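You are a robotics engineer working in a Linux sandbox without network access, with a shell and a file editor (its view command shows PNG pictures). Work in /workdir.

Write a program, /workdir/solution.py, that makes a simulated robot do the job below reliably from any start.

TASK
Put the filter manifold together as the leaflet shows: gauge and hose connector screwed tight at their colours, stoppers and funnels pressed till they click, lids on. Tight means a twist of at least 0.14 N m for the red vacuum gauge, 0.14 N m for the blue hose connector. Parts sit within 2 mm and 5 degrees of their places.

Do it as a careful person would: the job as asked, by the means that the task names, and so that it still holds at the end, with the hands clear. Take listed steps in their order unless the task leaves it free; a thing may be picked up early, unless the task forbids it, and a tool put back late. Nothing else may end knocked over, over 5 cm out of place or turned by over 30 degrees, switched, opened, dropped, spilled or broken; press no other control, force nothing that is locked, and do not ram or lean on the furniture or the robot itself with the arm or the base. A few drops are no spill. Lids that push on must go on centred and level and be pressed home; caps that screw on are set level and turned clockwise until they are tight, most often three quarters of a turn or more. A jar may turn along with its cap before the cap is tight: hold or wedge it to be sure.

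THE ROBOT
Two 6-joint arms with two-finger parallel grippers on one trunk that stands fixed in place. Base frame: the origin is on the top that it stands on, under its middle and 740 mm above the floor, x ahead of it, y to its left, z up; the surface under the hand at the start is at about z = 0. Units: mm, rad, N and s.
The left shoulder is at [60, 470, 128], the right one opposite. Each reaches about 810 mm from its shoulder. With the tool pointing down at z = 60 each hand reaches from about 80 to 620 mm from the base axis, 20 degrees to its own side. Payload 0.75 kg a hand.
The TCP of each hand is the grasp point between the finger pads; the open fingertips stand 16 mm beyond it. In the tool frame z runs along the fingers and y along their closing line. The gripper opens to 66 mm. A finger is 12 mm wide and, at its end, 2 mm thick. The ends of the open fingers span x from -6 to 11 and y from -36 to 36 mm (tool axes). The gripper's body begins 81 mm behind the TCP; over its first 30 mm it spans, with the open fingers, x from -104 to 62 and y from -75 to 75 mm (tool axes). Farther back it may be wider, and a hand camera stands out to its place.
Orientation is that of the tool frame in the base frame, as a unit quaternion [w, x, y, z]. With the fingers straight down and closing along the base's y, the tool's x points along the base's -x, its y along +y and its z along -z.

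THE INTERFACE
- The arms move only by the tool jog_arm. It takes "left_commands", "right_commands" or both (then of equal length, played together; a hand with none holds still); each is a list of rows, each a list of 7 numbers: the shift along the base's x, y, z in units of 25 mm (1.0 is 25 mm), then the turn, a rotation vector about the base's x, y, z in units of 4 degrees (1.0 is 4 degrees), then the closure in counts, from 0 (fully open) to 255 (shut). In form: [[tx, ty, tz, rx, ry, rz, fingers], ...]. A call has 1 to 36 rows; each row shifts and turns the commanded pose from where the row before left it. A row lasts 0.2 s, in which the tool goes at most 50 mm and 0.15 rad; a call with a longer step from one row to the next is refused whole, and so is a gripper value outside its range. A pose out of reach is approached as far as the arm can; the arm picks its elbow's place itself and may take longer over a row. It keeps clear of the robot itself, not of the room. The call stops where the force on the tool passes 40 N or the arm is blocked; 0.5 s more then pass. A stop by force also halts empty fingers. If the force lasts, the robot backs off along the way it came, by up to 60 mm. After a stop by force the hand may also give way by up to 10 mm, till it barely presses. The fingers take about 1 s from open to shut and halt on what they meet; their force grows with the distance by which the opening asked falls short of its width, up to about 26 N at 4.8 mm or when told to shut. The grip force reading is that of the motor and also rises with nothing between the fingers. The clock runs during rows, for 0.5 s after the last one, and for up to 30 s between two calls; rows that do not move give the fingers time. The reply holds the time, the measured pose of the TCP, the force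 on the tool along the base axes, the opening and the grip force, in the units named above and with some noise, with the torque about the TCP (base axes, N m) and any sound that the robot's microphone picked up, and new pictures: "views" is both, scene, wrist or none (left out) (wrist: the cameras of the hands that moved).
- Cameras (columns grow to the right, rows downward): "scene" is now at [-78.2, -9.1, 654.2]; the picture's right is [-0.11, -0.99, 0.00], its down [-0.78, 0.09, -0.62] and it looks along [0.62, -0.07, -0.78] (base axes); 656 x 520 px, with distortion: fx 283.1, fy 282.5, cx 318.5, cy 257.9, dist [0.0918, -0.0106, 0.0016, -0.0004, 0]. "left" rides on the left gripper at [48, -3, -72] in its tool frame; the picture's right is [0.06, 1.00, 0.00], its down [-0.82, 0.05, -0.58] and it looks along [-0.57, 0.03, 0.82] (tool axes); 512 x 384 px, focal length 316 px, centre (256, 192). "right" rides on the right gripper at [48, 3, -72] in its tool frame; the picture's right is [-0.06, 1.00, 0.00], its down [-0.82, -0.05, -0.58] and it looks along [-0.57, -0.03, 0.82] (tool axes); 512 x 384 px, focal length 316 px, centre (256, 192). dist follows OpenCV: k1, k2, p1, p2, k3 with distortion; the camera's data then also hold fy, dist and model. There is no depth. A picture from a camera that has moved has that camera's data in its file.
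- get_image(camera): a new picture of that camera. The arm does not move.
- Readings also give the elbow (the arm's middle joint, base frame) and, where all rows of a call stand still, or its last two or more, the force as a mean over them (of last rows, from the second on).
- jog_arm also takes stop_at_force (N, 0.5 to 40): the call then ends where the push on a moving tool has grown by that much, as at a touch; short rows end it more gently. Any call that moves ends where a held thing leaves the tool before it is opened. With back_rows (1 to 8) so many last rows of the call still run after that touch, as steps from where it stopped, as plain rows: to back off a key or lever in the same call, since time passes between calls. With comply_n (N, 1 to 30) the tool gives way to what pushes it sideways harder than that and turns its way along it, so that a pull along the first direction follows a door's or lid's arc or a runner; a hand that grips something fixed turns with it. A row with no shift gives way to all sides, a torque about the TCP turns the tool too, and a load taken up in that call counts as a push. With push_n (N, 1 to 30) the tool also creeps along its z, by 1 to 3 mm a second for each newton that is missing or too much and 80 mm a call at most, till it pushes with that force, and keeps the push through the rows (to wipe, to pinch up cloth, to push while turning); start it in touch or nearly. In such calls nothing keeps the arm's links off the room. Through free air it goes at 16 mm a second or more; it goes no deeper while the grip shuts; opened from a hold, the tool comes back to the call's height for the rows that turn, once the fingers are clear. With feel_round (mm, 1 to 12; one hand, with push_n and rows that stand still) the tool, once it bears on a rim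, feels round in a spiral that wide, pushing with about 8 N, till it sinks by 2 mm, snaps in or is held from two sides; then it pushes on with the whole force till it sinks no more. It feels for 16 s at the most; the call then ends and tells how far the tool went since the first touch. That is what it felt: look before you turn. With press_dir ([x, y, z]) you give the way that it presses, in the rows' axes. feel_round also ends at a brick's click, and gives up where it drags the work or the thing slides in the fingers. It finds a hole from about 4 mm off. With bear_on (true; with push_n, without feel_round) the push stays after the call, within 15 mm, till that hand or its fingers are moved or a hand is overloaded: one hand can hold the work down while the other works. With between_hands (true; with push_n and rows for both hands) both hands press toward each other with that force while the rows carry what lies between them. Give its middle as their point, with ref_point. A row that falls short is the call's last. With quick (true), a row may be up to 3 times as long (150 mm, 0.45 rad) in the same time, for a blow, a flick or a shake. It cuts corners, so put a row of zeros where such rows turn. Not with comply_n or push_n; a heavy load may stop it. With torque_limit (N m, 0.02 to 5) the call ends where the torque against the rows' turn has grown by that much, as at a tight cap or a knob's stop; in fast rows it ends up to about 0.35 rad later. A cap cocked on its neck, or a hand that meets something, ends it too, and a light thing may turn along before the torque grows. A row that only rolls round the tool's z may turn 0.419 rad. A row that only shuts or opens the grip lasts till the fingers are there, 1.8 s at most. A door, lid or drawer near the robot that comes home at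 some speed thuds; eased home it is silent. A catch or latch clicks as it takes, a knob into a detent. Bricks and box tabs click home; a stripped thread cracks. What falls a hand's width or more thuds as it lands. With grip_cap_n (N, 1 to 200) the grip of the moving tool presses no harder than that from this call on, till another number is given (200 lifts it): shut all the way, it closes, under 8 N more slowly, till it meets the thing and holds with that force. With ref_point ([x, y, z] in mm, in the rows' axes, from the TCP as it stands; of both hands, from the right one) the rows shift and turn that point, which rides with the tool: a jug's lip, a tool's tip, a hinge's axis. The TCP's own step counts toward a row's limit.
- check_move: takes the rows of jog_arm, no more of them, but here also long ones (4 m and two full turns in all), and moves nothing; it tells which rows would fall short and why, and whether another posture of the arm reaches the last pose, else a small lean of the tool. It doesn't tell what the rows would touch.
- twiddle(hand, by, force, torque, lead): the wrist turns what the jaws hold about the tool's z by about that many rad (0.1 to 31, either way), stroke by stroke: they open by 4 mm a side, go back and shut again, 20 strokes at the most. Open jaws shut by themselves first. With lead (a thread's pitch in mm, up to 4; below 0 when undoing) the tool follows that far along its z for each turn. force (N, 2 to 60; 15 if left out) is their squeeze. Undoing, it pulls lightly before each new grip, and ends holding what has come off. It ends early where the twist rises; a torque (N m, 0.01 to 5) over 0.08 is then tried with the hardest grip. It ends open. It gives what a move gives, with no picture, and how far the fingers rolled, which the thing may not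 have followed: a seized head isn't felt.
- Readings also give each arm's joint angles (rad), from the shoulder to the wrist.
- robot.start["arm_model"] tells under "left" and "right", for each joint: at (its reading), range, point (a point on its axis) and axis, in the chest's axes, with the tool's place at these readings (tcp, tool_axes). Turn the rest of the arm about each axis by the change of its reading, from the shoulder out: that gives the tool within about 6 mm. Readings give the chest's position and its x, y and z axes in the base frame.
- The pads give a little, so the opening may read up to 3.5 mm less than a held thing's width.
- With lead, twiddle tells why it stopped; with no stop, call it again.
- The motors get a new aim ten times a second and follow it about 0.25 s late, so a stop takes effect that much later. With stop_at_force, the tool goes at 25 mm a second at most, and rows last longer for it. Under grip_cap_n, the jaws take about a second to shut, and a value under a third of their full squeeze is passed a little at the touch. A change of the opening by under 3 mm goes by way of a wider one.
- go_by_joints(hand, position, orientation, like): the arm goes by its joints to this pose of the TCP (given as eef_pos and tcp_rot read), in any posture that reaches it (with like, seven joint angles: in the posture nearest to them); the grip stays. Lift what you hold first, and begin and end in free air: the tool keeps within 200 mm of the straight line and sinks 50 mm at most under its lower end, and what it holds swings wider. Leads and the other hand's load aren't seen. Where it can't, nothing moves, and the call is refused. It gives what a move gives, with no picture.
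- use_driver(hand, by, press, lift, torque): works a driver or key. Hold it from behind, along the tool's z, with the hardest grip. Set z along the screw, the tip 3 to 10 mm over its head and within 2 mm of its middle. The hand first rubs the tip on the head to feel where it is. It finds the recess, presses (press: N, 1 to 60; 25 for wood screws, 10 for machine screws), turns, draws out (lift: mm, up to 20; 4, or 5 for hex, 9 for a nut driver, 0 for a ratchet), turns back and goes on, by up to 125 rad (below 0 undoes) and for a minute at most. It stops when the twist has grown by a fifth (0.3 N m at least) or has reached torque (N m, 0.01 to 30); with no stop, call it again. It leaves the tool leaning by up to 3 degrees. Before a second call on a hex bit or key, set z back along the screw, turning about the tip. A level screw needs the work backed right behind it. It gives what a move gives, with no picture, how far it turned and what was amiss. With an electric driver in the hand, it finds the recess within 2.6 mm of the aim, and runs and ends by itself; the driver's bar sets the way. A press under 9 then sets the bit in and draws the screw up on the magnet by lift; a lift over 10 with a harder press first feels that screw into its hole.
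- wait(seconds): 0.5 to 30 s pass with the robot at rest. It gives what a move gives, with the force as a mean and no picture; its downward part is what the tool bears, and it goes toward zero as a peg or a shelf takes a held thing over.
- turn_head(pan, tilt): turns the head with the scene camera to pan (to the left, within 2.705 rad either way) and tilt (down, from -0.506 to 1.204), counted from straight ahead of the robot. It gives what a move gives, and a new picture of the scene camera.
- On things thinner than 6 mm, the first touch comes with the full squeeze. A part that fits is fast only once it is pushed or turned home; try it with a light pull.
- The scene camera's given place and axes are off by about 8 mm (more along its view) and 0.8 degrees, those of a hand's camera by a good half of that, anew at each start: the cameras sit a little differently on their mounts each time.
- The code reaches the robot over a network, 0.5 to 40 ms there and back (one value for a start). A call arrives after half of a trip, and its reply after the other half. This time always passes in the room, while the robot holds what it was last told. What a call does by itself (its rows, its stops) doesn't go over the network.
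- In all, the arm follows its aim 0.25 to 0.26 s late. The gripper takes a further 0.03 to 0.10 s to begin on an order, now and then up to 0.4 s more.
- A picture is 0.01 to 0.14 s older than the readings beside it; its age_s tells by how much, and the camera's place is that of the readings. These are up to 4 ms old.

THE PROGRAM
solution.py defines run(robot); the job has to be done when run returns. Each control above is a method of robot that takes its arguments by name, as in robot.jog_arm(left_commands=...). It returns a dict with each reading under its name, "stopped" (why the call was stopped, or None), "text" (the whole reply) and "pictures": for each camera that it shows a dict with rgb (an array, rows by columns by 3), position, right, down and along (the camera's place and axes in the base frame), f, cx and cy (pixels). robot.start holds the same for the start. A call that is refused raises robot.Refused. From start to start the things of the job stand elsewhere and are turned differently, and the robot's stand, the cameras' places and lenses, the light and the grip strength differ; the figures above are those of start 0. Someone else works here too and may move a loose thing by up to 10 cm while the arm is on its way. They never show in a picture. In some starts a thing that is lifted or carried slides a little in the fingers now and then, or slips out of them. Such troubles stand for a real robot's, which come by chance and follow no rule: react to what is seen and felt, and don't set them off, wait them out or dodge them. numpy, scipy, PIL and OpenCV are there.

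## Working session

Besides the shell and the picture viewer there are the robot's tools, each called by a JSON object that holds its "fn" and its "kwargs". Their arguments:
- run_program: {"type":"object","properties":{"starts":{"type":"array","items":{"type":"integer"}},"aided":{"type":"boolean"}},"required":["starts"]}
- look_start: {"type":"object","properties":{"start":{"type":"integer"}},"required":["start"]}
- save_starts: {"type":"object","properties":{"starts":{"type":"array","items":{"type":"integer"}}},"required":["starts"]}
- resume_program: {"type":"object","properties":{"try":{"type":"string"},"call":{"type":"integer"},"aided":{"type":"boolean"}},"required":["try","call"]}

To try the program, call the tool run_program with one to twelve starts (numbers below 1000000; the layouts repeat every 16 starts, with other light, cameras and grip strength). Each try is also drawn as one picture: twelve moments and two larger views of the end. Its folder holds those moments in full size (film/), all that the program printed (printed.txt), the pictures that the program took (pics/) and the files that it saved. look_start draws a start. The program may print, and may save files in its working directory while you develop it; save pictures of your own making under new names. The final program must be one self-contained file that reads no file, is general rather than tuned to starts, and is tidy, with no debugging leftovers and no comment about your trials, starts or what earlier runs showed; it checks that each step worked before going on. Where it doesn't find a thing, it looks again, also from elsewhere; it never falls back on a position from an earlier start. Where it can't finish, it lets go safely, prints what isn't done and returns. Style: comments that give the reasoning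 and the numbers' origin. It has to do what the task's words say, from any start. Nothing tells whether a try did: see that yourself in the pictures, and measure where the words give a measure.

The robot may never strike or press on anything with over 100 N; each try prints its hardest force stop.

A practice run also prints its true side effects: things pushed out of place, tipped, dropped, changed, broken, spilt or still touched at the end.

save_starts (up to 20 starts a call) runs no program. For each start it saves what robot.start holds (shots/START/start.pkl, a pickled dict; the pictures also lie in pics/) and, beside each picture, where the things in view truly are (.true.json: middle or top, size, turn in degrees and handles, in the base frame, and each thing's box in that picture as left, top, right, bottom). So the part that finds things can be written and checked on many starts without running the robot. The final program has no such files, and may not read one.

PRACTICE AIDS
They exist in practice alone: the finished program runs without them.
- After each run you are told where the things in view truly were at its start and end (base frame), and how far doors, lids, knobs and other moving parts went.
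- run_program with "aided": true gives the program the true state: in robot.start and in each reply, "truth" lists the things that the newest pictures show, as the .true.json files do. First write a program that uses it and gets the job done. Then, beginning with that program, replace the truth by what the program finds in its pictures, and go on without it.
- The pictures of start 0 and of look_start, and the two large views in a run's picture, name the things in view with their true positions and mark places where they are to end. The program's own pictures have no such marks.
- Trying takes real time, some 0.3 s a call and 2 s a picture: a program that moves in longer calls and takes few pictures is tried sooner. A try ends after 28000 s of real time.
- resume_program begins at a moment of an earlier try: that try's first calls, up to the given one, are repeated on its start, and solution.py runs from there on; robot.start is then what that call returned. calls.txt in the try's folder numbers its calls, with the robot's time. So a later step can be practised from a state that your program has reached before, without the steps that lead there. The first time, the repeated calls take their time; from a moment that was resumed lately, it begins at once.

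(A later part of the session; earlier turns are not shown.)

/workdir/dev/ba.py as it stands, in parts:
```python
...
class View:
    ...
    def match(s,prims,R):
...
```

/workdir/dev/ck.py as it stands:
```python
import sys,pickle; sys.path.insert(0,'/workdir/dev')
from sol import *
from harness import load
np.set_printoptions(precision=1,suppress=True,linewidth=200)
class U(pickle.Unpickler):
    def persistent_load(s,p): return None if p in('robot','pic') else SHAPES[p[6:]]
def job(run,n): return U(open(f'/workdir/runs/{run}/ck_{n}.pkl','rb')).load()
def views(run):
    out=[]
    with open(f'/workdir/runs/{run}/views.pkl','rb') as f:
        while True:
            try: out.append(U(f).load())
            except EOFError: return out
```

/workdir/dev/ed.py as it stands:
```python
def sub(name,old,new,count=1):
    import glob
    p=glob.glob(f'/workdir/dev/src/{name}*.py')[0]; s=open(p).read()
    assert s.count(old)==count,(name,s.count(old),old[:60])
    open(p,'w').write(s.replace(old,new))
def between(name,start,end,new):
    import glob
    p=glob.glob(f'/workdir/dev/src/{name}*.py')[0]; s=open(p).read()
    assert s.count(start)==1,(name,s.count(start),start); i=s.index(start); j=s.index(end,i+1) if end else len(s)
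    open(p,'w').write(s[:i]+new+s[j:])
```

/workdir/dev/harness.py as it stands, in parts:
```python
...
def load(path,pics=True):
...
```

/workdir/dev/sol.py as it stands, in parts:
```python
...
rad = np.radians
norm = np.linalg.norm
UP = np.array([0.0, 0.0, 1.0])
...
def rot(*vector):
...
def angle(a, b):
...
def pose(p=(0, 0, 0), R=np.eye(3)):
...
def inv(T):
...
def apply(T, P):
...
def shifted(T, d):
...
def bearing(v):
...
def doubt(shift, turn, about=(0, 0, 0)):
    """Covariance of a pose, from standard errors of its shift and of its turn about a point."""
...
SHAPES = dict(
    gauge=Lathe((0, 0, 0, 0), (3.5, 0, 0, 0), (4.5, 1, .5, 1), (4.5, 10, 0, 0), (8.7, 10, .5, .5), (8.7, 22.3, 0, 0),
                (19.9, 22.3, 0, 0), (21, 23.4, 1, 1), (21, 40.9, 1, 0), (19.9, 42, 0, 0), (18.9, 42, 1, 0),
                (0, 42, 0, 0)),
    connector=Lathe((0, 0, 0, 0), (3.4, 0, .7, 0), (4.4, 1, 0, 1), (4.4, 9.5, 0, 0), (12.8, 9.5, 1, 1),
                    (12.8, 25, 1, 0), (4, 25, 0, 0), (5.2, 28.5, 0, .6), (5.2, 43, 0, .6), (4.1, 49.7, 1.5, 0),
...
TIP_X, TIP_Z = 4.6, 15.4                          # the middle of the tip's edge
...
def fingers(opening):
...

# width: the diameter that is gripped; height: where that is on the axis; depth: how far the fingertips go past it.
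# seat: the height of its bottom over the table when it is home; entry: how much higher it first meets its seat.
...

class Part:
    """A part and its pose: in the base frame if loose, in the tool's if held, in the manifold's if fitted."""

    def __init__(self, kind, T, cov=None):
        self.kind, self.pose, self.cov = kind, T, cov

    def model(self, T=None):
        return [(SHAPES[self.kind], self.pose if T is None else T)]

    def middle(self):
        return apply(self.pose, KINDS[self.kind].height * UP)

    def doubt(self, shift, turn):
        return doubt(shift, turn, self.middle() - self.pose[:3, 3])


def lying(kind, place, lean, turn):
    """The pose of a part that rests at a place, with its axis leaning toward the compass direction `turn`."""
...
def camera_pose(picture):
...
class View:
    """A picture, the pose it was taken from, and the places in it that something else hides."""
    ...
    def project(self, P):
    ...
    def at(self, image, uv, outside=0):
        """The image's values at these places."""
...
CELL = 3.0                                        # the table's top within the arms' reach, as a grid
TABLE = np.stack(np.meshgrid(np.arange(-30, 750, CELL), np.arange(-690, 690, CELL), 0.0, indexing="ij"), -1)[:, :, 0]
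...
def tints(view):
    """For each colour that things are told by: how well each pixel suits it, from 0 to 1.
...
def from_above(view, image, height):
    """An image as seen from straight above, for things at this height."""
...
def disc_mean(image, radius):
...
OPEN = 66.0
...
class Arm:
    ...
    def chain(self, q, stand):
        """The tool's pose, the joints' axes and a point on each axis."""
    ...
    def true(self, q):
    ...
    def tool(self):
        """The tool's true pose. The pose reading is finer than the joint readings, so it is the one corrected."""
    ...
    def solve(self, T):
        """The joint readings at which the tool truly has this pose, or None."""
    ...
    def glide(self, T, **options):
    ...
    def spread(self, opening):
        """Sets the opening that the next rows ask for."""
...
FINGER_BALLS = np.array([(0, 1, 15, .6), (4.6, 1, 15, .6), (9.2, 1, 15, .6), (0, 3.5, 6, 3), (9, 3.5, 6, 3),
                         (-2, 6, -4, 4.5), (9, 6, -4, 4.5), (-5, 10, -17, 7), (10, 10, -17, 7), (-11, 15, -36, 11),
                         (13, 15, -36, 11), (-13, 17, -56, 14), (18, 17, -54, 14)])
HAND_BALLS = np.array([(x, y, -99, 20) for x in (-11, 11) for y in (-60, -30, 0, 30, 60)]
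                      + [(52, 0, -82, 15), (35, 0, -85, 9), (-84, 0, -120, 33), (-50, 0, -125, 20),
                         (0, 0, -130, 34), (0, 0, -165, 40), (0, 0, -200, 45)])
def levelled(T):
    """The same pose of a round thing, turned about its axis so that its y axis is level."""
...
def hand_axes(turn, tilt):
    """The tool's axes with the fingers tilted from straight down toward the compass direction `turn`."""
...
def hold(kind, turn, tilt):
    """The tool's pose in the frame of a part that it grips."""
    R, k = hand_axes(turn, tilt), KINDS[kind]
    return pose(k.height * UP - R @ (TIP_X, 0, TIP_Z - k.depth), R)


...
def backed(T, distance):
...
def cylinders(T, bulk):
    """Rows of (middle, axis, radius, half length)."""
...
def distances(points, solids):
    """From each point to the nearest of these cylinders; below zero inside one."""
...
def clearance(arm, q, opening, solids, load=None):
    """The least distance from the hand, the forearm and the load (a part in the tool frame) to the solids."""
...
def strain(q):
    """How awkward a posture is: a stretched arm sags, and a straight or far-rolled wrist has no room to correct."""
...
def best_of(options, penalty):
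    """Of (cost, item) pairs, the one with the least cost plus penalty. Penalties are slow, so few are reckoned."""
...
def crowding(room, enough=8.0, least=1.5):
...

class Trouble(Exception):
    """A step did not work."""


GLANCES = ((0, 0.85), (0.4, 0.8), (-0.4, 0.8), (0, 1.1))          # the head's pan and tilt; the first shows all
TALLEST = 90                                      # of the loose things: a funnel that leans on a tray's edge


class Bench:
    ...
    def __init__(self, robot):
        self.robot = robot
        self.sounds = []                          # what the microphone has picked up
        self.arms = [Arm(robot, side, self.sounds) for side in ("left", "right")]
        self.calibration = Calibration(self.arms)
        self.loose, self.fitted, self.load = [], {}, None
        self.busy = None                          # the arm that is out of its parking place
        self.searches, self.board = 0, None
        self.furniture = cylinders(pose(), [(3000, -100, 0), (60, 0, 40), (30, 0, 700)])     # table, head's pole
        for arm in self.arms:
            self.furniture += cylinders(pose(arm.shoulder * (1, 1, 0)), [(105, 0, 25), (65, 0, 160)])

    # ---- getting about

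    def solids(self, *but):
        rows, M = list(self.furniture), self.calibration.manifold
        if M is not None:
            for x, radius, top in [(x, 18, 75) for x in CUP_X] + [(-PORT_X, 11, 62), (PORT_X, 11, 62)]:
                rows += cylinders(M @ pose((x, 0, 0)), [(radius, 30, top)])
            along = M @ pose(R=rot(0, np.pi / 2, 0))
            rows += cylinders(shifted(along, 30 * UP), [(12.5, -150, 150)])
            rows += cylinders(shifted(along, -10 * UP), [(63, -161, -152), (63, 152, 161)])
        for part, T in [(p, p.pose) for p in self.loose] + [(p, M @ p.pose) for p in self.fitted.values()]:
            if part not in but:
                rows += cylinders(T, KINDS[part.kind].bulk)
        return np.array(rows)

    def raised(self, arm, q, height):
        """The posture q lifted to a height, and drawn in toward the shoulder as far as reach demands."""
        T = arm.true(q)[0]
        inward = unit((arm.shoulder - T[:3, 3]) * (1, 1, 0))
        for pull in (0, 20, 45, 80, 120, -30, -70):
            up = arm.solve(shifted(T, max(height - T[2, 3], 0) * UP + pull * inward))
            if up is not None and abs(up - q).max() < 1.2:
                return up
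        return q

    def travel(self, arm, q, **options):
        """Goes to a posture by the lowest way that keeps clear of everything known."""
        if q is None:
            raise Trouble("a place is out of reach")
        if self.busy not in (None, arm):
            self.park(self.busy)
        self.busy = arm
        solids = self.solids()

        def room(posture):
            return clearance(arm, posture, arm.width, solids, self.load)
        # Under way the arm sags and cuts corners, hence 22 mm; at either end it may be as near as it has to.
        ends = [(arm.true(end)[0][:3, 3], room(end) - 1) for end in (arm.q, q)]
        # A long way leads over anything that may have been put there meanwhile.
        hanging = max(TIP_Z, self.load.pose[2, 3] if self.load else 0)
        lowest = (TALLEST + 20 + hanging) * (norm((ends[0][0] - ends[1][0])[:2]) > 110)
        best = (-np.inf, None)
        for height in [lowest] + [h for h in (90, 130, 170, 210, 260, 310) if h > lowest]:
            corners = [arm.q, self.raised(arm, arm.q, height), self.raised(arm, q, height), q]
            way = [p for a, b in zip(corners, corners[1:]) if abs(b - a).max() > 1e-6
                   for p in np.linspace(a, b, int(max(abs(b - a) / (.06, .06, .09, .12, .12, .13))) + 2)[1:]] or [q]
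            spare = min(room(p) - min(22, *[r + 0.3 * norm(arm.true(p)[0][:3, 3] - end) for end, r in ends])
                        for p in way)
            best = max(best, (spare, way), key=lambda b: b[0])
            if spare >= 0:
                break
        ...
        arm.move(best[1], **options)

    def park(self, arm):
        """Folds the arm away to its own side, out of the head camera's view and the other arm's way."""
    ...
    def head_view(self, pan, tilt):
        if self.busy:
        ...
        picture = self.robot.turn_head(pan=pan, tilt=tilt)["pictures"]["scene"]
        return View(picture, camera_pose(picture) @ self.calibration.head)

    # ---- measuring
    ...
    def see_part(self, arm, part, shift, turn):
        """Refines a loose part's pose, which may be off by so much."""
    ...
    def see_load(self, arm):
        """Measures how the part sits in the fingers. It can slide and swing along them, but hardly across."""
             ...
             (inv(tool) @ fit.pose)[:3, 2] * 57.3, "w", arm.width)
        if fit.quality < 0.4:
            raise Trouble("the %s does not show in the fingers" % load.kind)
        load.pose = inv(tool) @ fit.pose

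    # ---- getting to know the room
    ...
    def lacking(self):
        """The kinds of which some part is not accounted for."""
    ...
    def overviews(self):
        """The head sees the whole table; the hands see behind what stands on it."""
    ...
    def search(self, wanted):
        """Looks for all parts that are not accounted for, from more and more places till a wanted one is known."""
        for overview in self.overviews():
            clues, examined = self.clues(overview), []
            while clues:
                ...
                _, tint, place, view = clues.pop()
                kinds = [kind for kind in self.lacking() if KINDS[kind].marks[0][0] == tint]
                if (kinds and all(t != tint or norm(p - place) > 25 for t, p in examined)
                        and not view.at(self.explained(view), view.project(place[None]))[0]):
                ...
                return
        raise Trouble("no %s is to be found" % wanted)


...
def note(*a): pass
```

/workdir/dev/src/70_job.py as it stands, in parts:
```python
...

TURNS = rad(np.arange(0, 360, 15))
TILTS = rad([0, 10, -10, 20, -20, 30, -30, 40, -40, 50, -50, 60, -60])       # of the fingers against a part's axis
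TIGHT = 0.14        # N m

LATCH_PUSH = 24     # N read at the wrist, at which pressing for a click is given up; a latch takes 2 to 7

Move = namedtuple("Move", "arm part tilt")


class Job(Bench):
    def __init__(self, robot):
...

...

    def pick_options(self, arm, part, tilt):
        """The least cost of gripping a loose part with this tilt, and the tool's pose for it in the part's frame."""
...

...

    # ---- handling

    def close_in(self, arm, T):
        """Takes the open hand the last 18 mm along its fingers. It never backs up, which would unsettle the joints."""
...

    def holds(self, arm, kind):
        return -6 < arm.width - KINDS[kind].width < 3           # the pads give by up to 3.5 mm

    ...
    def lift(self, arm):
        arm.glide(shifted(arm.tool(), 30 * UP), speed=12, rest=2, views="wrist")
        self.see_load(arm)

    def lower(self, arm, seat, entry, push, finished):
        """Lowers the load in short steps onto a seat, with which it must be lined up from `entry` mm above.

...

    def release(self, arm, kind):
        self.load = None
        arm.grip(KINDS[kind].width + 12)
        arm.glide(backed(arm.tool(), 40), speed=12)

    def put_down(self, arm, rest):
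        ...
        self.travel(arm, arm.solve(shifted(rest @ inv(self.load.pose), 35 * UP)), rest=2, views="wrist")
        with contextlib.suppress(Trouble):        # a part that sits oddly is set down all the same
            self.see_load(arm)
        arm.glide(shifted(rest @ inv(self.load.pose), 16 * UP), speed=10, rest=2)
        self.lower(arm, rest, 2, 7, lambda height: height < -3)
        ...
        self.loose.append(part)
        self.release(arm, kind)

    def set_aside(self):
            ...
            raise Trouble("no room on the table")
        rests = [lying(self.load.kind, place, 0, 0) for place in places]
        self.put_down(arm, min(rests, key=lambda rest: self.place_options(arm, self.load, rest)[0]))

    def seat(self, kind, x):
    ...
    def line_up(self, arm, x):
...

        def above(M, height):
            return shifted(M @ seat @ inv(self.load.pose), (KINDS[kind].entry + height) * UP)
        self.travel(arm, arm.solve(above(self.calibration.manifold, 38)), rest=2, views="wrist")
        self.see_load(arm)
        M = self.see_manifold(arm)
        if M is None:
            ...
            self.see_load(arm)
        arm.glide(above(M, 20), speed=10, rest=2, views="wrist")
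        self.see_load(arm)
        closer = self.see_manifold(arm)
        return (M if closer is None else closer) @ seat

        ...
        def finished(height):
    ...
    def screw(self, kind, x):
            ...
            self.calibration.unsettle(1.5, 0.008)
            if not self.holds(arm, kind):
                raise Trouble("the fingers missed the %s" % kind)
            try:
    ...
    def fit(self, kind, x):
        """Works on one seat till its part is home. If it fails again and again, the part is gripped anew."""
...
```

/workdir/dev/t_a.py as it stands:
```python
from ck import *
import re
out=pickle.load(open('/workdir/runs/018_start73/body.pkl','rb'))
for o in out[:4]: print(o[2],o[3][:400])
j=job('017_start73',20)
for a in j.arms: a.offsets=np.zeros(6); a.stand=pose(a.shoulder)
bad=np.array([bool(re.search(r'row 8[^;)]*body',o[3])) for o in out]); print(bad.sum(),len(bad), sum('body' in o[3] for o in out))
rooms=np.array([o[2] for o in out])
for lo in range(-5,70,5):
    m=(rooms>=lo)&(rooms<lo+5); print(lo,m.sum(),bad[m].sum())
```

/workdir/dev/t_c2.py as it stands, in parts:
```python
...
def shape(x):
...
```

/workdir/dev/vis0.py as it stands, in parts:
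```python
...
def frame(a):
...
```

```bash
cd /workdir/dev; cat >> t_a.py <<'E'
A={a.side:a for a in j.arms}
def balls(o):
    arm=A[o[0]]; T,_,joints=arm.true(o[1]); finger=FINGER_BALLS+(0,25,0,0)
    b=np.r_[finger,finger*(1,-1,1,1),HAND_BALLS]; P=apply(T,b[:,:3])-arm.shoulder*(1,1,0); return P,b[:,3],T,joints
B=[balls(o) for o in out]
for o,b,x in zip(out,B,bad):
    if x and o[2]>22:
        P,r,T,jn=b; d=norm(P[:,:2],axis=1)-r; i=d.argmin()
        print(o[0],'%.0f'%o[2],'nearest',i,P[i],r[i],'tcp',T[:3,3]-A[o[0]].shoulder*(1,1,0),o[1],re.findall(r'row 8[^;)]*;[^;)]*',o[3])[-1:])
best=[]
for R in range(60,130,5):
  for H in range(60,260,20):
    for R2 in range(90,160,10):
      for H2 in (10,25,40,60):
        S=np.array(cylinders(pose(),[(R,0,H),(R2,0,H2)])); c=np.array([(distances(P,S)-r).min() for P,r,_,_ in B])
        best.append((5*(bad&(c>1.5)).sum()+(~bad&(c<=1.5)).sum(),(bad&(c>1.5)).sum(),R,H,R2,H2))
print(sorted(best)[:12])
E
python t_a.py | tail -25
```

```text
15 29 11
20 27 10
25 35 3
30 33 5
35 30 0
40 36 2
45 33 0
50 32 0
55 24 0
60 39 0
65 25 0
left 45 nearest 22 [105.5  67.7 117.1] 11.0 tcp [142.7  49.6  81. ] [-0.8 -0.2  2.5  0.3  1.4 -2.7] ["row 8 (row 8: the arm would meet the robot's body; short by 7.0 mm and 0.07 rad"]
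left 25 nearest 35 [102.1  67.1 118.5] 20.0 tcp [160.   50.8  19. ] [-0.4 -0.3  2.7  0.2  0.9  0.8] ["row 8 (row 8: the arm would meet the robot's body; short by 15.0 mm and 0.052 rad"]
left 45 nearest 2 [ -14.4 -109.6   85.8] 0.6 tcp [ -22.1 -139.8   89.9] [ 1.3 -0.1  2.4  0.3  1.6  0.3] ["row 8 (row 8: the arm would meet the robot's body; short by 19.0 mm and 0.07 rad"]
left 33 nearest 38 [ 38.4 -88.6 217.9] 33.0 tcp [  29.9 -126.6   76.6] [ 1.5 -0.4  2.5 -0.1  1.3  2.9] ["row 8 (row 8: the arm would meet the robot's body; short by 5.0 mm and 0.017 rad"]
left 34 nearest 25 [  42.6 -104.4  123.3] 14.0 tcp [  88.4 -110.9   69.9] [ 1.5 -0.2  2.5 -0.4  1.4 -0.5] ["row 8 (row 8: the arm would meet the robot's body; short by 22.0 mm and 0.262 rad"]
left 23 nearest 36 [116.   18.4 109.7] 15.0 tcp [144.5  49.2  22.1] [-0.4 -0.3  2.7  0.1  0.9  0.4] ["row 8 (row 8: the arm would meet the robot's body; short by 6.0 mm and 0.0 rad"]
right 27 nearest 31 [ 83.9  74.6 139.6] 20.0 tcp [159.4  79.1  51.3] [ 0.9 -0.4  2.6 -0.4  1.   2. ] ["row 8 (row 8: the arm would meet the robot's body; short by 6.0 mm and 0.017 rad"]
right 26 nearest 35 [100.   52.5 133.8] 20.0 tcp [170.8  13.9  50.1] [ 0.8 -0.2  2.6 -0.6  1.2 -0.6] ["row 8 (row 8: the arm would meet the robot's body; short by 3.0 mm and 0.052 rad"]
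right 24 nearest 31 [ 98.4  47.9 145.1] 20.0 tcp [140.3  90.9  45.5] [ 0.5 -0.4  2.6  0.1  0.9  1.2] ["row 8 (row 8: the arm would meet the robot's body; short by 14.0 mm and 0.0 rad"]
right 25 nearest 38 [ 56.4 109.7  95.6] 33.0 tcp [130.1 203.5  10.6] [ 1.  -0.2  2.7 -0.1  0.3 -2.9] ["row 8 (row 8: the arm would meet the robot's body; short by 24.0 mm and 0.227 rad"]
right 34 nearest 35 [ 76.6  94.9 137.5] 20.0 tcp [148.2  73.9  48.3] [ 1.  -0.2  2.6 -0.5  1.2 -0.6] ["row 8 (row 8: the arm would meet the robot's body; short by 9.0 mm and 0.105 rad"]
right 32 nearest 26 [100.1  73.3 142. ] 20.0 tcp [156.7  10.9  61.9] [ 0.7 -0.1  2.5 -0.5  1.3  2.6] ["row 8 (row 8: the arm would meet the robot's body; short by 5.0 mm and 0.052 rad"]
right 31 nearest 2 [56.6 77.9 77.4] 0.6 tcp [86.6 73.  85.2] [ 0.8 -0.3  2.5 -0.   1.5 -0.1] ["row 8 (row 8: the arm would meet the robot's body; short by 23.0 mm and 0.14 rad"]
[(np.int64(41), np.int64(2), 125, 80, 90, 10), (np.int64(41), np.int64(2), 125, 80, 90, 25), (np.int64(41), np.int64(2), 125, 80, 90, 40), (np.int64(41), np.int64(2), 125, 80, 90, 60), (np.int64(41), np.int64(2), 125, 80, 100, 10), (np.int64(41), np.int64(2), 125, 80, 100, 25), (np.int64(41), np.int64(2), 125, 80, 100, 40), (np.int64(41), np.int64(2), 125, 80, 100, 60), (np.int64(41), np.int64(2), 125, 80, 110, 10), (np.int64(41), np.int64(2), 125, 80, 110, 25), (np.int64(41), np.int64(2), 125, 80, 110, 40), (np.int64(41), np.int64(2), 125, 80, 110, 60)]
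```

```bash
cd /workdir/dev; python - <<'E'
import re,glob,collections,numpy as np
H=collections.defaultdict(list); Q=collections.defaultdict(list); LQ=collections.defaultdict(list); LH=collections.defaultdict(list)
for f in glob.glob('/workdir/runs/01[67]_*/notes.txt'):
    kind=None; last=None
    for l in open(f):
        w=l.split()
        if len(w)>2 and w[1]=='STEP': kind=w[2]
        m=re.match(r"\d+ inspect (\w+) \S+ \['(.*?)', '(.*?)'\] colour (\S+) \[array\(\[(.*?)\]\)",l)
        if m: H[m[1]].append(float(m[5].split(',')[2])); Q[m[1]].append(float(m[2]))
        m=re.match(r"\d+   load \['(.*?)', '(.*?)'\]",l)
        if m: LQ[kind].append(float(m[1]))
        m=re.match(r"\d+     (lower|ease) \[(.*?)\]",l)
        if m: last=float(m[2].split()[2])
        if len(w)>1 and w[1]=='released': LH[kind].append(last)
for k in H: print(k,'h',np.percentile(H[k],[0,10,50,90,100]).round(1),'q',np.percentile(Q[k],[0,10,50]).round(2),'load q',np.percentile(LQ[k],[0,5,25,50]).round(2),'lower',np.percentile(LH[k],[0,10,50,90,100]).round(1))
E
python show.py /workdir/tmp/a.png 3 1 - 017_start68:338,343 017_start77:593,594,619,646
```

```text
gauge h [-1.  -0.3  2.   4.9  5. ] q [0.72 0.78 0.83] load q [0.69 0.71 0.78 0.86] lower [3.7 3.8 5.  6.  6.3]
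connector h [-1.6 -0.5  3.1  5.   5.2] q [0.64 0.65 0.67] load q [0.47 0.48 0.5  0.55] lower [1.8 2.6 4.  5.1 5.1]
stopper h [-0.8 -0.7 -0.3  0.3  0.5] q [0.71 0.78 0.81] load q [0.59 0.62 0.66 0.7 ] lower [-0.3 -0.2  0.2  0.7  1.1]
base h [-0.7 -0.2  0.2  0.6  1.5] q [0.61 0.68 0.74] load q [0.35 0.47 0.57 0.64] lower [-1.4  1.9  6.4  7.7 21.3]
frit h [-0.9 -0.7 -0.2  0.5  1.1] q [0.71 0.74 0.78] load q [0.47 0.53 0.73 0.8 ] lower [-0.2  0.3  1.5  3.4  3.8]
funnel h [-0.4 -0.2  0.2  0.5  1.1] q [0.54 0.57 0.65] load q [0.59 0.63 0.7  0.73] lower [-0.8 -0.3  0.2  1.4  5.5]
lid h [-1.1 -0.1  0.4  1.   1.3] q [0.68 0.74 0.8 ] load q [0.57 0.59 0.69 0.74] lower [-0.9  0.3  0.7  2.8  3.2]
```

View /workdir/tmp/a.png

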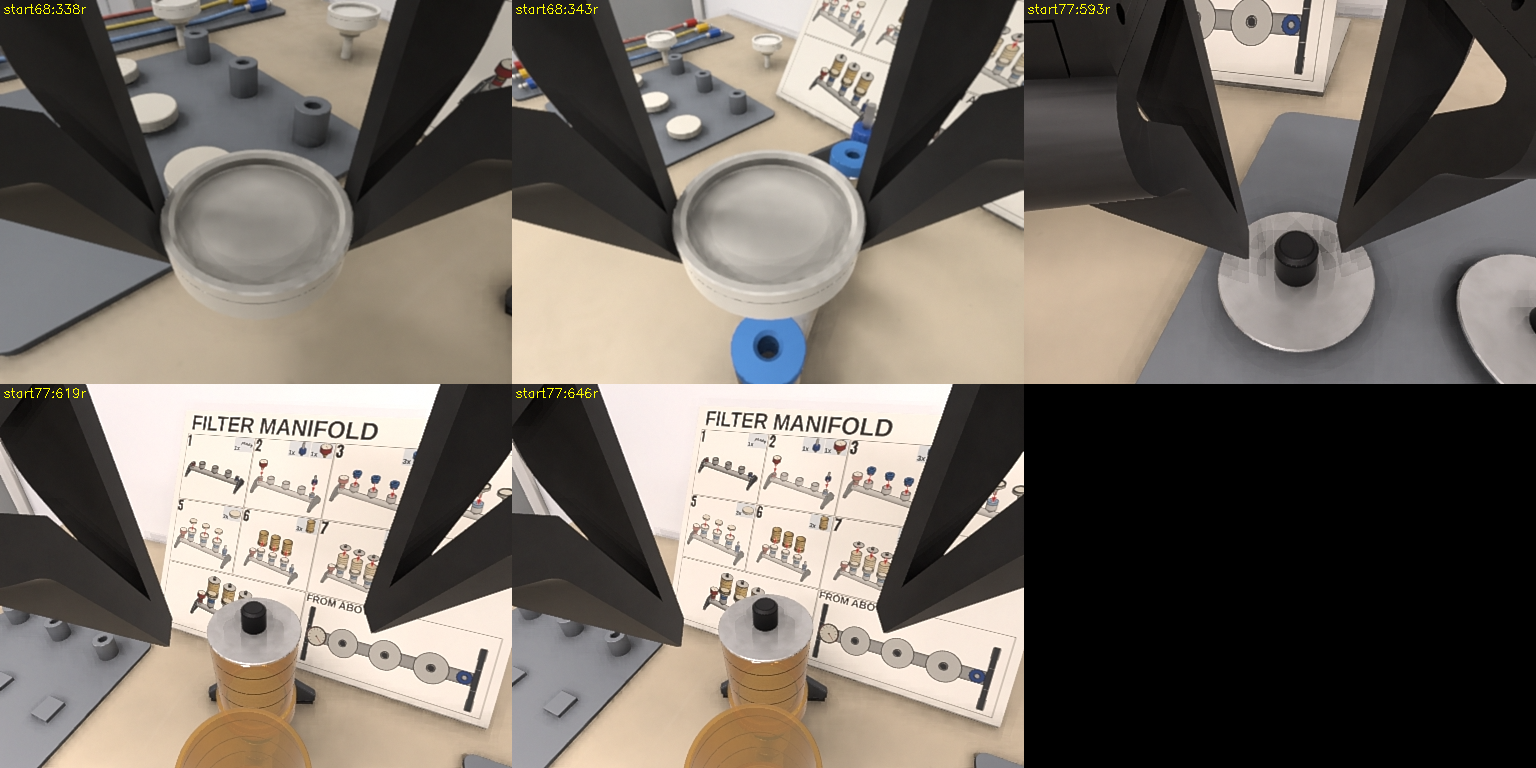

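```bash
cd /workdir/dev; cp -r src /workdir/tmp/src_017; grep -n -E "\.width|\.height|\.depth|clearance\(|strain" src/* | grep -v "^src/40" | cut -c1-150
```

```text
src/25_parts.py:32:        return apply(self.pose, KINDS[self.kind].height * UP)
src/50_plan.py:27:    return pose(k.height * UP - R @ (TIP_X, 0, TIP_Z - k.depth), R)
src/50_plan.py:54:def clearance(arm, q, opening, solids, load=None):
src/50_plan.py:68:def strain(q):
src/60_bench.py:61:            return clearance(arm, posture, arm.width, solids, self.load)
src/60_bench.py:98:                options.append((strain(q) + ((a - turn) / 28) ** 2 + ((b - tilt) / 12) ** 2, q))
src/60_bench.py:102:            room = clearance(arm, q, arm.width, np.r_[solids, cylinders(pose(), [(3000, 0, TALLEST)])], self.load)
src/60_bench.py:166:             (inv(tool) @ fit.pose)[:3, 2] * 57.3, "w", arm.width)
src/70_job.py:22:        opening, options = min(KINDS[part.kind].width + 14, OPEN), []
src/70_job.py:30:                options.append((max(map(strain, qs)), (T, qs)))
src/70_job.py:32:        cost, best = best_of(options, lambda o: crowding(min(clearance(arm, q, opening, solids) for q in o[1]), 8, least))
src/70_job.py:37:        opening, solids, options = min(KINDS[load.kind].width + 12, OPEN), self.solids(*but), []
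src/70_job.py:43:                options.append((max(map(strain, qs)), (turned, qs)))
src/70_job.py:44:        cost, best = best_of(options, lambda o: crowding(min(clearance(arm, q, opening, solids) for q in o[1]), 6, -3))
src/70_job.py:98:        return -6 < arm.width - KINDS[kind].width < 3           # the pads give by up to 3.5 mm
src/70_job.py:103:        arm.spread(KINDS[part.kind].width + 14)
src/70_job.py:114:        note("  gripped", arm.width)
src/70_job.py:157:        arm.grip(KINDS[kind].width + 12)
src/70_job.py:216:                if M is None and q is not None and clearance(arm, q, arm.width, self.solids(), self.load) > 12:
src/70_job.py:259:            point = apply(self.calibration.manifold @ self.seat(kind, x), KINDS[kind].height * 0.6 * UP)
src/70_job.py:301:        room = min(clearance(arm, q, KINDS[kind].width + 14, solids) for q in qs)
src/70_job.py:302:        return max(map(strain, qs)) / 3 + crowding(room, 5, 0) + (tilt > 0) * 2 + (tilt / 0.2) ** 2
src/70_job.py:310:            note("    tighten q6 %.3f twist %.2f" % (arm.q[5], arm.twist), arm.width, self.sounds)
src/70_job.py:323:        poses, opening = self.stroke(arm, kind, x, tilt), KINDS[kind].width + 14
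src/70_job.py:350:            note("    turned to %.2f twist %.2f" % (arm.q[5], arm.twist), gap(poses[-1], arm.tool()) * DEG, arm.force, arm.width, ar
src/70_job.py:408:            arm.grip(arm.width + 12)
```

```bash
cd /workdir/dev; cat > t_a.py <<'E'
from ck import *
ims=[]
for s in (64,65,67,70,73,77):
    run='017_start%d'%s
    import glob
    n=sorted(int(f.split('ck_')[1][:-4]) for f in glob.glob(f'/workdir/runs/{run}/ck_*'))[0]
    j=job(run,n)
    L=load(f'/workdir/runs/{run}/log.pkl')
    pic=[e for e in L if e['n']>n and e['name']=='turn_head'][0]['r']['pictures']['scene']
    view=View(pic,camera_pose(pic)@j.calibration.head)
    rgb=view.at(view.image,view.project(TABLE)).astype(np.uint8)[...,::-1].copy()
    bare=disc_mean(from_above(view,tints(view)['wood'],0),6)>0.5
    rgb[~bare]=rgb[~bare]*0.5+np.array([0,0,127])
    ims.append(rgb[::-1,::-1])
cv2.imwrite('/workdir/tmp/a.png',np.vstack([np.hstack(ims[:3]),np.hstack(ims[3:])]))
E
python t_a.py
```

```text
(no output)
```

View /workdir/tmp/a.png

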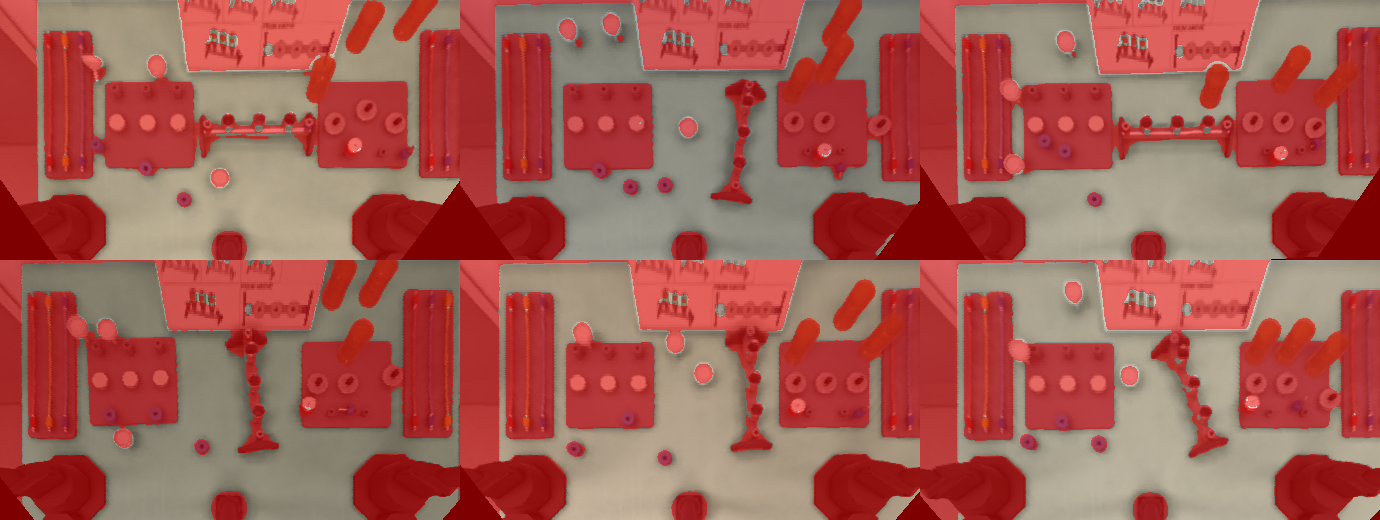

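```bash
cd /workdir/dev; cat > e1.py <<'E'
from ed import *
between('25','# width: the diameter','SEATS =','''# The diameter that is gripped, where that is on the axis, and how far the fingertips go past it.
Grip = namedtuple("Grip", "width height depth")
# top, bottom: the grip for fitting it, and the one for when it lies upside down.
# seat: the height of its bottom over the table when it is home; entry: how much higher it first meets its seat.
# push: the force reading that shows it to be down; latches: how many must have clicked in its stack by then.
# leans: in degrees, how it lies when it has fallen over; bulk: cylinders (radius, from z, to z) that hold it.
# marks: its coloured pieces (tint, from z, to z, the share of their picture that surely shows the tint).
Kind = namedtuple("Kind", "top bottom seat entry push latches leans bulk marks")
KINDS = dict(                                      # in the leaflet's order
    gauge=Kind(Grip(42, 33, 6), Grip(17.4, 14, 3), 52.7, 9.3, 8, 0, (90, 55),
               [(9, 0, 22), (21, 22, 42)], [("red", 23, 42, .03)]),
    connector=Kind(Grip(25.6, 18, 5), Grip(25.6, 14, 4), 52.5, 9.5, 8, 0, (90, 70, 110),
                   [(5, 0, 50), (13, 10, 25)], [("blue", 10, 25, .85), ("amber", 0, 9, .3)]),
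    stopper=Kind(Grip(36, 22, 3.5), Grip(29.1, 6, 3.5), 61.7, 13, 9, 1, (75,),
                 [(15, 0, 15), (18, 15, 25)], [("blue", 0, 25, .8)]),
    base=Kind(Grip(52, 45, 6), Grip(9.8, 12, 6), 60.7, 26.5, 9, 0, (60,),
              [(5, 0, 25), (18, 25, 34), (26, 34, 50.5)], [("white", 0, 51, .1)]),
    frit=Kind(Grip(44, 7.5, 2.5), None, 106.5, 5, 7, 0, (), [(22, 0, 9)], [("white", 0, 9, .3)]),
    funnel=Kind(Grip(57.6, 66, 6), Grip(60, 7, 5), 103.5, 8, 9, 2, (90,), [(30, 0, 78)], [("amber", 0, 78, .25)]),
    lid=Kind(Grip(15.8, 18.5, 5), Grip(60, 7, 4), 174.2, 6.8, 9, 2, (145,),
             [(30, 0, 9.5), (8, 9, 25)], [("dark", 10, 25, .5)]))
''')
sub('25','''

class Part:''','''OVERTURNED = rad(125)                             # fingers that are tilted more against its axis hold its bottom


def grip_of(kind, tilt):
    return KINDS[kind].bottom if abs(tilt) > OVERTURNED else KINDS[kind].top


class Part:''')
sub('25','''        return apply(self.pose, KINDS[self.kind].height * UP)
''','''        return apply(self.pose, KINDS[self.kind].top.height * UP)

    def tilt(self):
        """Of the fingers that hold it, against its axis."""
        return angle(self.pose[:3, 2], -UP)
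''')
sub('50','''    R, k = hand_axes(turn, tilt), KINDS[kind]
    return pose(k.height * UP - R @ (TIP_X, 0, TIP_Z - k.depth), R)''','''    R, grip = hand_axes(turn, tilt), grip_of(kind, tilt)
    return pose(grip.height * UP - R @ (TIP_X, 0, TIP_Z - grip.depth), R)''')
between('50','def clearance(','def strain','''def balls(arm, q, opening):
    """Rows of (middle, radius) that hold the fingers, the hand and the forearm in a posture."""
    T, _, joints = arm.true(q)
    finger = FINGER_BALLS + (0, opening / 2, 0, 0)
    hand = np.r_[finger, finger * (1, -1, 1, 1), HAND_BALLS]
    return np.r_[np.c_[apply(T, hand[:, :3]), hand[:, 3]], np.c_[np.linspace(joints[3], joints[2], 6)[1:4], [35] * 3]]


''')
sub('60','''class Trouble(Exception):
    """A step did not work."""
''','''class Trouble(Exception):
    """A step did not work, and is worth another try."""


class Failure(Exception):
    """The job can't be finished."""
''')
between('60','        self.searches, self.board = 0, None','    # ---- getting about','''        self.other_hand = []                      # the solids of a hand that offers a part to the busy one
        self.goal, self.shunned = None, []        # the latest (arm, posture) gone to, and those that led to trouble
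        self.searches, self.board = 0, None
        self.bare = np.zeros(TABLE.shape[:2])     # how far the bare table extends round each place
        self.furniture = cylinders(pose(), [(3000, -100, 0), (60, 0, 40), (30, 0, 700)])     # table, head's pole
        for arm in self.arms:                     # the robot keeps its hands some 25 mm off its own shoulders
            self.furniture += cylinders(pose(arm.shoulder * (1, 1, 0)), [(105, 0, 25), (65 + 23, 0, 160)])

''')
sub('60','rows, M = list(self.furniture), self.calibration.manifold','rows, M = self.furniture + self.other_hand, self.calibration.manifold')
sub('60','''    def raised(self''','''    def clearance(self, arm, q, opening, solids, load=None):
        """The least distance from the hand, the forearm and the load (a part in the tool frame) to the solids."""
        rows = balls(arm, q, opening)
        # Holders and hoses aren't modelled. They are up to 31 mm high, and only the fingers may go among them.
        body = rows[2 * len(FINGER_BALLS):]
        cells = ((body[:, :2] - TABLE[0, 0, :2]) / CELL).astype(int).clip(0, np.array(self.bare.shape) - 1)
        overhead = body[:, 2] - body[:, 3] - np.where(self.bare[tuple(cells.T)] > body[:, 3] + 15, 5, 31)
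        if load is not None:
            rim = apply(arm.true(q)[0] @ load.pose, SHAPES[load.kind].points[::3])
            rows = np.r_[rows, np.c_[rim, np.zeros(len(rim))]]
        return min((distances(rows[:, :3], solids) - rows[:, 3]).min(), overhead.min())

    def effort(self, arm, qs):
        """The cost of working in these postures. After a trouble, some other way is preferred."""
        return max(map(strain, qs)) + 3 * sum(a is arm and abs(qs - q).max(1).min() < 0.2 for a, q in self.shunned)

    def raised(self''')
sub('60','''        self.busy = arm
        solids = self.solids()
''','''        self.busy, self.goal = arm, (arm, q)
        solids = self.solids()
''')
sub('60','return clearance(arm, posture','return self.clearance(arm, posture')
sub('60','options.append((strain(q) + ((a','options.append((self.effort(arm, [q]) + ((a')
sub('60','''            room = clearance(arm, q, arm.width, np.r_[solids, cylinders(pose(), [(3000, 0, TALLEST)])], self.load)
            return crowding(room, 30, 15) + 6 *''','''            room = self.clearance(arm, q, arm.width, np.r_[solids, cylinders(pose(), [(3000, 0, TALLEST)])], self.load)
            return crowding(room, 30, 15) + 6 *''')
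sub('60','''        return View(picture, camera_pose(picture) @ self.calibration.head)
''','''        view = View(picture, camera_pose(picture) @ self.calibration.head)
        if (pan, tilt) == GLANCES[0]:
            wood = disc_mean(from_above(view, tints(view)["wood"], 0), 6) > 0.5
            self.bare = cv2.distanceTransform(np.pad(wood, 1).astype(np.uint8), cv2.DIST_L2, 5)[1:-1, 1:-1] * CELL
        return view
''')
sub('60','''        if fit.quality < 0.4:
            raise Trouble("the %s does not show in the fingers" % load.kind)
        load.pose = inv(tool) @ fit.pose
''','''        if fit.quality < 0.37:
            return False
        load.pose = inv(tool) @ fit.pose
        return True
''')
sub('60','''                kinds = [kind for kind in self.lacking() if KINDS[kind].marks[0][0] == tint]
''','''                kinds = [kind for kind in self.lacking()       # a lid that lies on its knob shows only its disc
                         if KINDS[kind].marks[0][0] == tint or (kind, tint) == ("lid", "white")]
''')
sub('60','''        for overview in self.overviews():
            clues''','''        for overview in itertools.chain(self.overviews(), self.overviews()):
            clues''')
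sub('60','raise Trouble("no %s is to be found" % wanted)','raise Failure("no %s is to be found" % wanted)')

between('70','TURNS = rad','class Job','''TURNS = rad(np.arange(0, 360, 15))
# Tilts of the fingers against a part's axis: to stand it up, to lay it down, and to take it by its bottom.
TILTS, ACROSS, UNDER = (rad(np.r_[t, -t[t % 180 > 0]]) for t in np.split(np.arange(0, 181, 10), [8, 13]))
TIGHT = 0.14                                      # N m
LATCH_PUSH = 24                                   # N as read, at which pressing for a click ends; a latch takes 2 to 7

Move = namedtuple("Move", "arm part tilt")


''')
between('70','    def pick_options','    # ---- handling','''    def best_posture(self, arm, options, opening, solids, enough, least):
        """Of (item, the tool's poses for it), the least cost and its item."""
        costs = []
        for item, poses in options:
            qs = list(itertools.takewhile(lambda q: q is not None, map(arm.solve, poses)))
            if len(qs) == len(poses) and np.ptp(qs, axis=0).max() < 0.6:
                costs.append((self.effort(arm, qs), (item, qs)))
        cost, best = best_of(costs, lambda option: crowding(
            min(self.clearance(arm, q, min(opening, OPEN), solids) for q in option[1]), enough, least))
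        return cost, best and best[0]

    def pick_options(self, arm, part, tilt):
        """The least cost of gripping a loose part with this tilt, and the tool's pose for it in the part's frame."""
        lowest = apply(part.pose, SHAPES[part.kind].points)[:, 2].min()
        tray = cylinders(pose(part.middle() * (1, 1, 0)), [(80, -9, min(lowest, 6))])
        poses = [levelled(part.pose) @ hold(part.kind, turn, tilt) for turn in TURNS]
        options = [(inv(part.pose) @ T, (T, backed(T, 45), shifted(T, 30 * UP))) for T in poses]
        least = -3 if lowest > 45 else 1.5        # on the manifold the fingertips may have to rest on a rim
        return self.best_posture(arm, options, grip_of(part.kind, tilt).width + 14, np.r_[self.solids(part), tray],
                                 8, least)

    def place_options(self, arm, load, seat, *but):
        """The least cost of bringing a load down onto a seat, and the seat turned about its axis to suit."""
        seats = [seat @ pose(R=rot(0, 0, turn)) for turn in TURNS]
        options = [(S, (T, shifted(T, (KINDS[load.kind].entry + 40) * UP), backed(T, 40)))
                   for S, T in zip(seats, seats @ inv(load.pose))]
        return self.best_posture(arm, options, grip_of(load.kind, load.tilt()).width + 12, self.solids(*but), 6, -3)

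    def placings(self, kind, seat, tilts, *but):
        """(cost, arm, tilt) of the ways to set a part down. A slanted hand reaches farther but is less sure."""
        return [(self.place_options(arm, Part(kind, inv(hold(kind, 0, tilt))), seat, *but)[0]
                 + ((abs(tilt) - angle(seat[:3, 2], UP)) / 0.35) ** 2, arm, tilt) for arm in self.arms for tilt in tilts]

    def best_move(self, parts, placings):
        """The cheapest way to take up one of these parts for one of these placings."""
        return best_of([(cost, Move(arm, part, tilt)) for cost, arm, tilt in placings for part in parts],
                       lambda move: self.pick_options(*move)[0])

    def free_places(self):
        """A few places on the bare table, as near to both arms as may be."""
        self.head_view(*GLANCES[0])
        bare = TABLE[::5, ::5][self.bare[::5, ::5] > 45]
        bare = bare[distances(bare + 25 * UP, self.solids()[1:]) > 70]
        places = []
        for place in sorted(bare, key=lambda p: max(norm(p - arm.shoulder) for arm in self.arms)):
            if len(places) < 6 and all(norm(place - other) > 85 for other in places):
                places.append(place)
        return places

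    def plan(self, parts, seat):
        """The next move, and where on the table it ends if the part had better be gripped anew on its way."""
        kind = parts[0].kind
        placings = self.placings(kind, seat, TILTS, *parts)
        best = (*self.best_move(parts, placings), None)
        note("plan direct %.1f" % best[0], best[1] and (best[1].arm.side, best[1].part.pose[:3, 3].round(), round(np.degrees(best[1].tilt))))
        overturned = [part for part in parts if angle(part.pose[:3, 2], UP) > OVERTURNED]
        if best[0] > 7 and overturned != parts:
            places = self.free_places()
            # Upright; or else lying with its top toward an arm, which can then stand it up.
            rests = [(lying(kind, place, 0, 0), TILTS, 3) for place in places]
            rests += [(lying(kind, place, rad(lean), bearing(arm.shoulder - place)), ACROSS, 6)
                      for place in places for lean in KINDS[kind].leans[:1] for arm in self.arms]
            for rest, tilts, toll in rests:
                onward = toll + self.best_move([Part(kind, rest)], placings)[0]
                if onward < best[0] - 0.5:
                    cost, move = self.best_move(parts, self.placings(kind, rest, tilts, *parts))
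                    note("plan by", rest[:3, 3], toll, "%.1f + %.1f" % (cost, onward), move and (move.arm.side, round(np.degrees(move.tilt))))
                    best = min(best, (cost + onward, move, rest), key=lambda b: b[0])
        if best[1] is None and KINDS[kind].bottom:
            grips = [((np.pi - abs(tilt)) ** 2, arm, tilt) for arm in self.arms for tilt in UNDER]
            best = (*self.best_move(parts, grips), None)
        if best[1] is None:
            self.loose.remove(parts[0])           # it may have been seen wrongly
            raise Trouble("no way to grip a %s" % kind)
        return best[1:]

''')
between('70','    def holds(','    def lower(','''    def holds(self, arm, width):
        return -6 < arm.width - width < 3         # the pads give by up to 3.5 mm

    def pick(self, arm, part, tilt):
        grip, width = self.pick_options(arm, part, tilt)[1], grip_of(part.kind, tilt).width
        note("pick", part.kind, arm.side, "tilt %.0f" % np.degrees(tilt))
        if grip is None:
            raise Trouble("no way to grip the %s" % part.kind)
        arm.spread(width + 14)
        self.travel(arm, arm.solve(backed(part.pose @ grip, 45)), rest=2, views="wrist")
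        seen = self.see_part(arm, part, 2, 0.03)
        if seen:
            arm.glide(backed(part.pose @ grip, 18), speed=20, rest=2, views="wrist")
            seen = self.see_part(arm, part, 1, 0.015)
        self.loose.remove(part)                   # from here on it is either in the hand or must be found again
        if not seen:
            raise Trouble("the %s is not where it was" % part.kind)
        self.close_in(arm, part.pose @ grip)
        arm.grip(0)
        note("  gripped", arm.width)
        if not self.holds(arm, width):
            raise Trouble("the fingers missed the %s" % part.kind)
        self.load = Part(part.kind, inv(grip))

    def lift(self, arm):
        arm.glide(shifted(arm.tool(), 30 * UP), speed=12, rest=2, views="wrist")
        self.see_load(arm)

    def offer(self, giver, q):
        """Notes a hand that holds its load out for the other one as an obstacle, and returns the load as a part."""
        self.other_hand = [np.r_[ball[:3], UP, ball[3], ball[3]] for ball in balls(giver, q, giver.width)]
        part = Part(self.load.kind, giver.true(q)[0] @ self.load.pose)
        part.cov = part.doubt(3, 0.02)            # as far as the two arms' calibrations may differ
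        return part

    def turn_over(self, giver, seat):
        """Passes a load that is held by its bottom to the other hand, high over the table and top first."""
        taker, load, solids = self.arms[giver is self.arms[0]], self.load, self.solids()
        _, _, tilt = min(self.placings(load.kind, seat, TILTS[abs(TILTS) < 0.6]),
                         key=lambda way: (way[1] is not taker, way[0]))
        options = []
        for x, y, turn, lean, spin in itertools.product((230, 330), (-100, 0, 100), (60, 90, 120), (60, 90), TURNS[::2]):
            R = rot(0, 0, taker.sign * rad(turn)) @ rot(0, rad(lean), 0) @ rot(0, 0, spin)
            qs = [giver.solve(backed(pose((x, y, 310), R) @ inv(load.pose), back)) for back in (0, 60)]
            if all(q is not None for q in qs):
                options.append((self.effort(giver, qs), qs[0]))
        q = best_of(options, lambda q: self.pick_options(taker, self.offer(giver, q), tilt)[0]
                    + crowding(self.clearance(giver, q, giver.width, solids, load), 30, 20))[1]
        self.other_hand = []
        self.travel(giver, q, rest=2, views="wrist")
        self.see_load(giver)
        part = self.offer(giver, giver.q)
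        self.loose, self.load, self.busy = self.loose + [part], None, None
        try:
            self.pick(taker, part, tilt)
        except (Trouble, Jolt):
            self.withdraw(taker, park=True)
            self.loose, self.load, self.busy = [p for p in self.loose if p is not part], load, giver
            raise
        finally:
            self.other_hand = []
        load, self.load = self.load, None
        self.withdraw(giver, park=True)
        self.load, self.busy = load, taker

''')
sub('70','''    def release(self, arm, kind):
        self.load = None
        arm.grip(KINDS[kind].width + 12)
        arm.glide(backed(arm.tool(), 40), speed=12)
''','''    def withdraw(self, arm, park=False):
        """Lets go, and backs off along the fingers."""
        self.load = None
        arm.grip(arm.width + 14)
        arm.glide(backed(arm.tool(), 60 if park else 40), speed=12)
        if park:
            self.park(arm)
''')
sub('70','''        load, self.load = self.load, None
        self.withdraw(giver''','''        load = self.load
        self.withdraw(giver''')
sub('70','self.release(arm, kind)','self.withdraw(arm)',2)
sub('70','''        with contextlib.suppress(Trouble):        # a part that sits oddly is set down all the same
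            self.see_load(arm)
''','''        self.see_load(arm)
''')
sub('70','''        rests = [lying(self.load.kind, place, 0, 0) for place in places]
''','''        rests = [lying(self.load.kind, place, np.pi * (self.load.tilt() > OVERTURNED), 0) for place in places]
''')
sub('70','''        self.travel(arm, arm.solve(above(self.calibration.manifold, 38)), rest=2, views="wrist")
        self.see_load(arm)
''','''        self.travel(arm, arm.solve(above(self.calibration.manifold, 38)), rest=2, views="wrist")
        seen = self.see_load(arm)
''')
sub('70','q is not None and clearance(arm','q is not None and self.clearance(arm')
sub('70','''        arm.glide(above(M, 20), speed=10, rest=2, views="wrist")
        self.see_load(arm)
''','''        arm.glide(above(M, 20), speed=10, rest=2, views="wrist")
        if not (self.see_load(arm) or seen):
            raise Trouble("the %s does not show in the fingers" % kind)
''')
sub('70','KINDS[kind].height * 0.6','KINDS[kind].top.height * 0.6')
sub('70','''        room = min(clearance(arm, q, KINDS[kind].width + 14, solids) for q in qs)
        return max(map(strain, qs)) / 3 +''','''        room = min(self.clearance(arm, q, KINDS[kind].top.width + 14, solids) for q in qs)
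        return self.effort(arm, qs) / 3 +''')
sub('70','KINDS[kind].width + 14\n','KINDS[kind].top.width + 14\n')
sub('70','''            if not self.holds(arm, kind):
                raise Trouble("the fingers missed the %s" % kind)''','''            if not self.holds(arm, KINDS[kind].top.width):
                raise Trouble("the fingers missed the %s" % kind)''')
E
python e1.py && python build.py && grep -n "def insert" -A32 src/70_job.py
```

```text
279:    def insert(self, arm, x):
280-        """Presses the load into its seat and lets go."""
281-        kind, held = self.load.kind, arm.tool() @ self.load.pose
282-        k = KINDS[kind]
283-        inside = self.is_over(held, kind, x, 2.2, k.entry - 1.5) and angle(held[:3, 2], UP) < rad(4)
284-        if inside:                                # it only needs pressing home
285-            seat = pose(np.r_[held[:2, 3], k.seat], held[:3, :3])
286-        else:
287-            if self.is_over(held, kind, x, 30, k.entry + 10):
288-                self.lift(arm)
289-            seat = self.line_up(arm, x)
290-        wants_click = self.clicks(x) < k.latches
291-
292-        def finished(height):
293-            # The base's stem slides in freely. Held to the end, it would lever at the stopper.
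294-            return self.clicks(x) >= k.latches if wants_click else kind == "base" and not inside and height < 8
295-        try:
296-            height = self.lower(arm, seat, k.entry, LATCH_PUSH if wants_click else k.push, finished)
297-        finally:
298-            self.calibration.unsettle(2.5, 0.012)
299-        if height > k.entry - 2 + (kind == "frit") * 1.5:
300-            raise Trouble("the %s stands on the rim of its seat" % kind)
301-        self.fitted[kind, x] = Part(kind, self.seat(kind, x))
302-        self.withdraw(arm)
303-        note("  released", self.sounds, self.latched[x])
304-
305-    def inspect(self, kind, x):
306-        """Looks at a seat from the side, where height shows well. Returns the part there, in the seat's frame."""
307-        fitted, M = self.fitted.get((kind, x)), None
308-        for turn in (20, -50, 80):
309-            point = apply(self.calibration.manifold @ self.seat(kind, x), KINDS[kind].top.height * 0.6 * UP)
310-            arm = self.nearest_arm(point)
311-            if not self.look_from(arm, point, 200, turn * arm.sign, 25):
```

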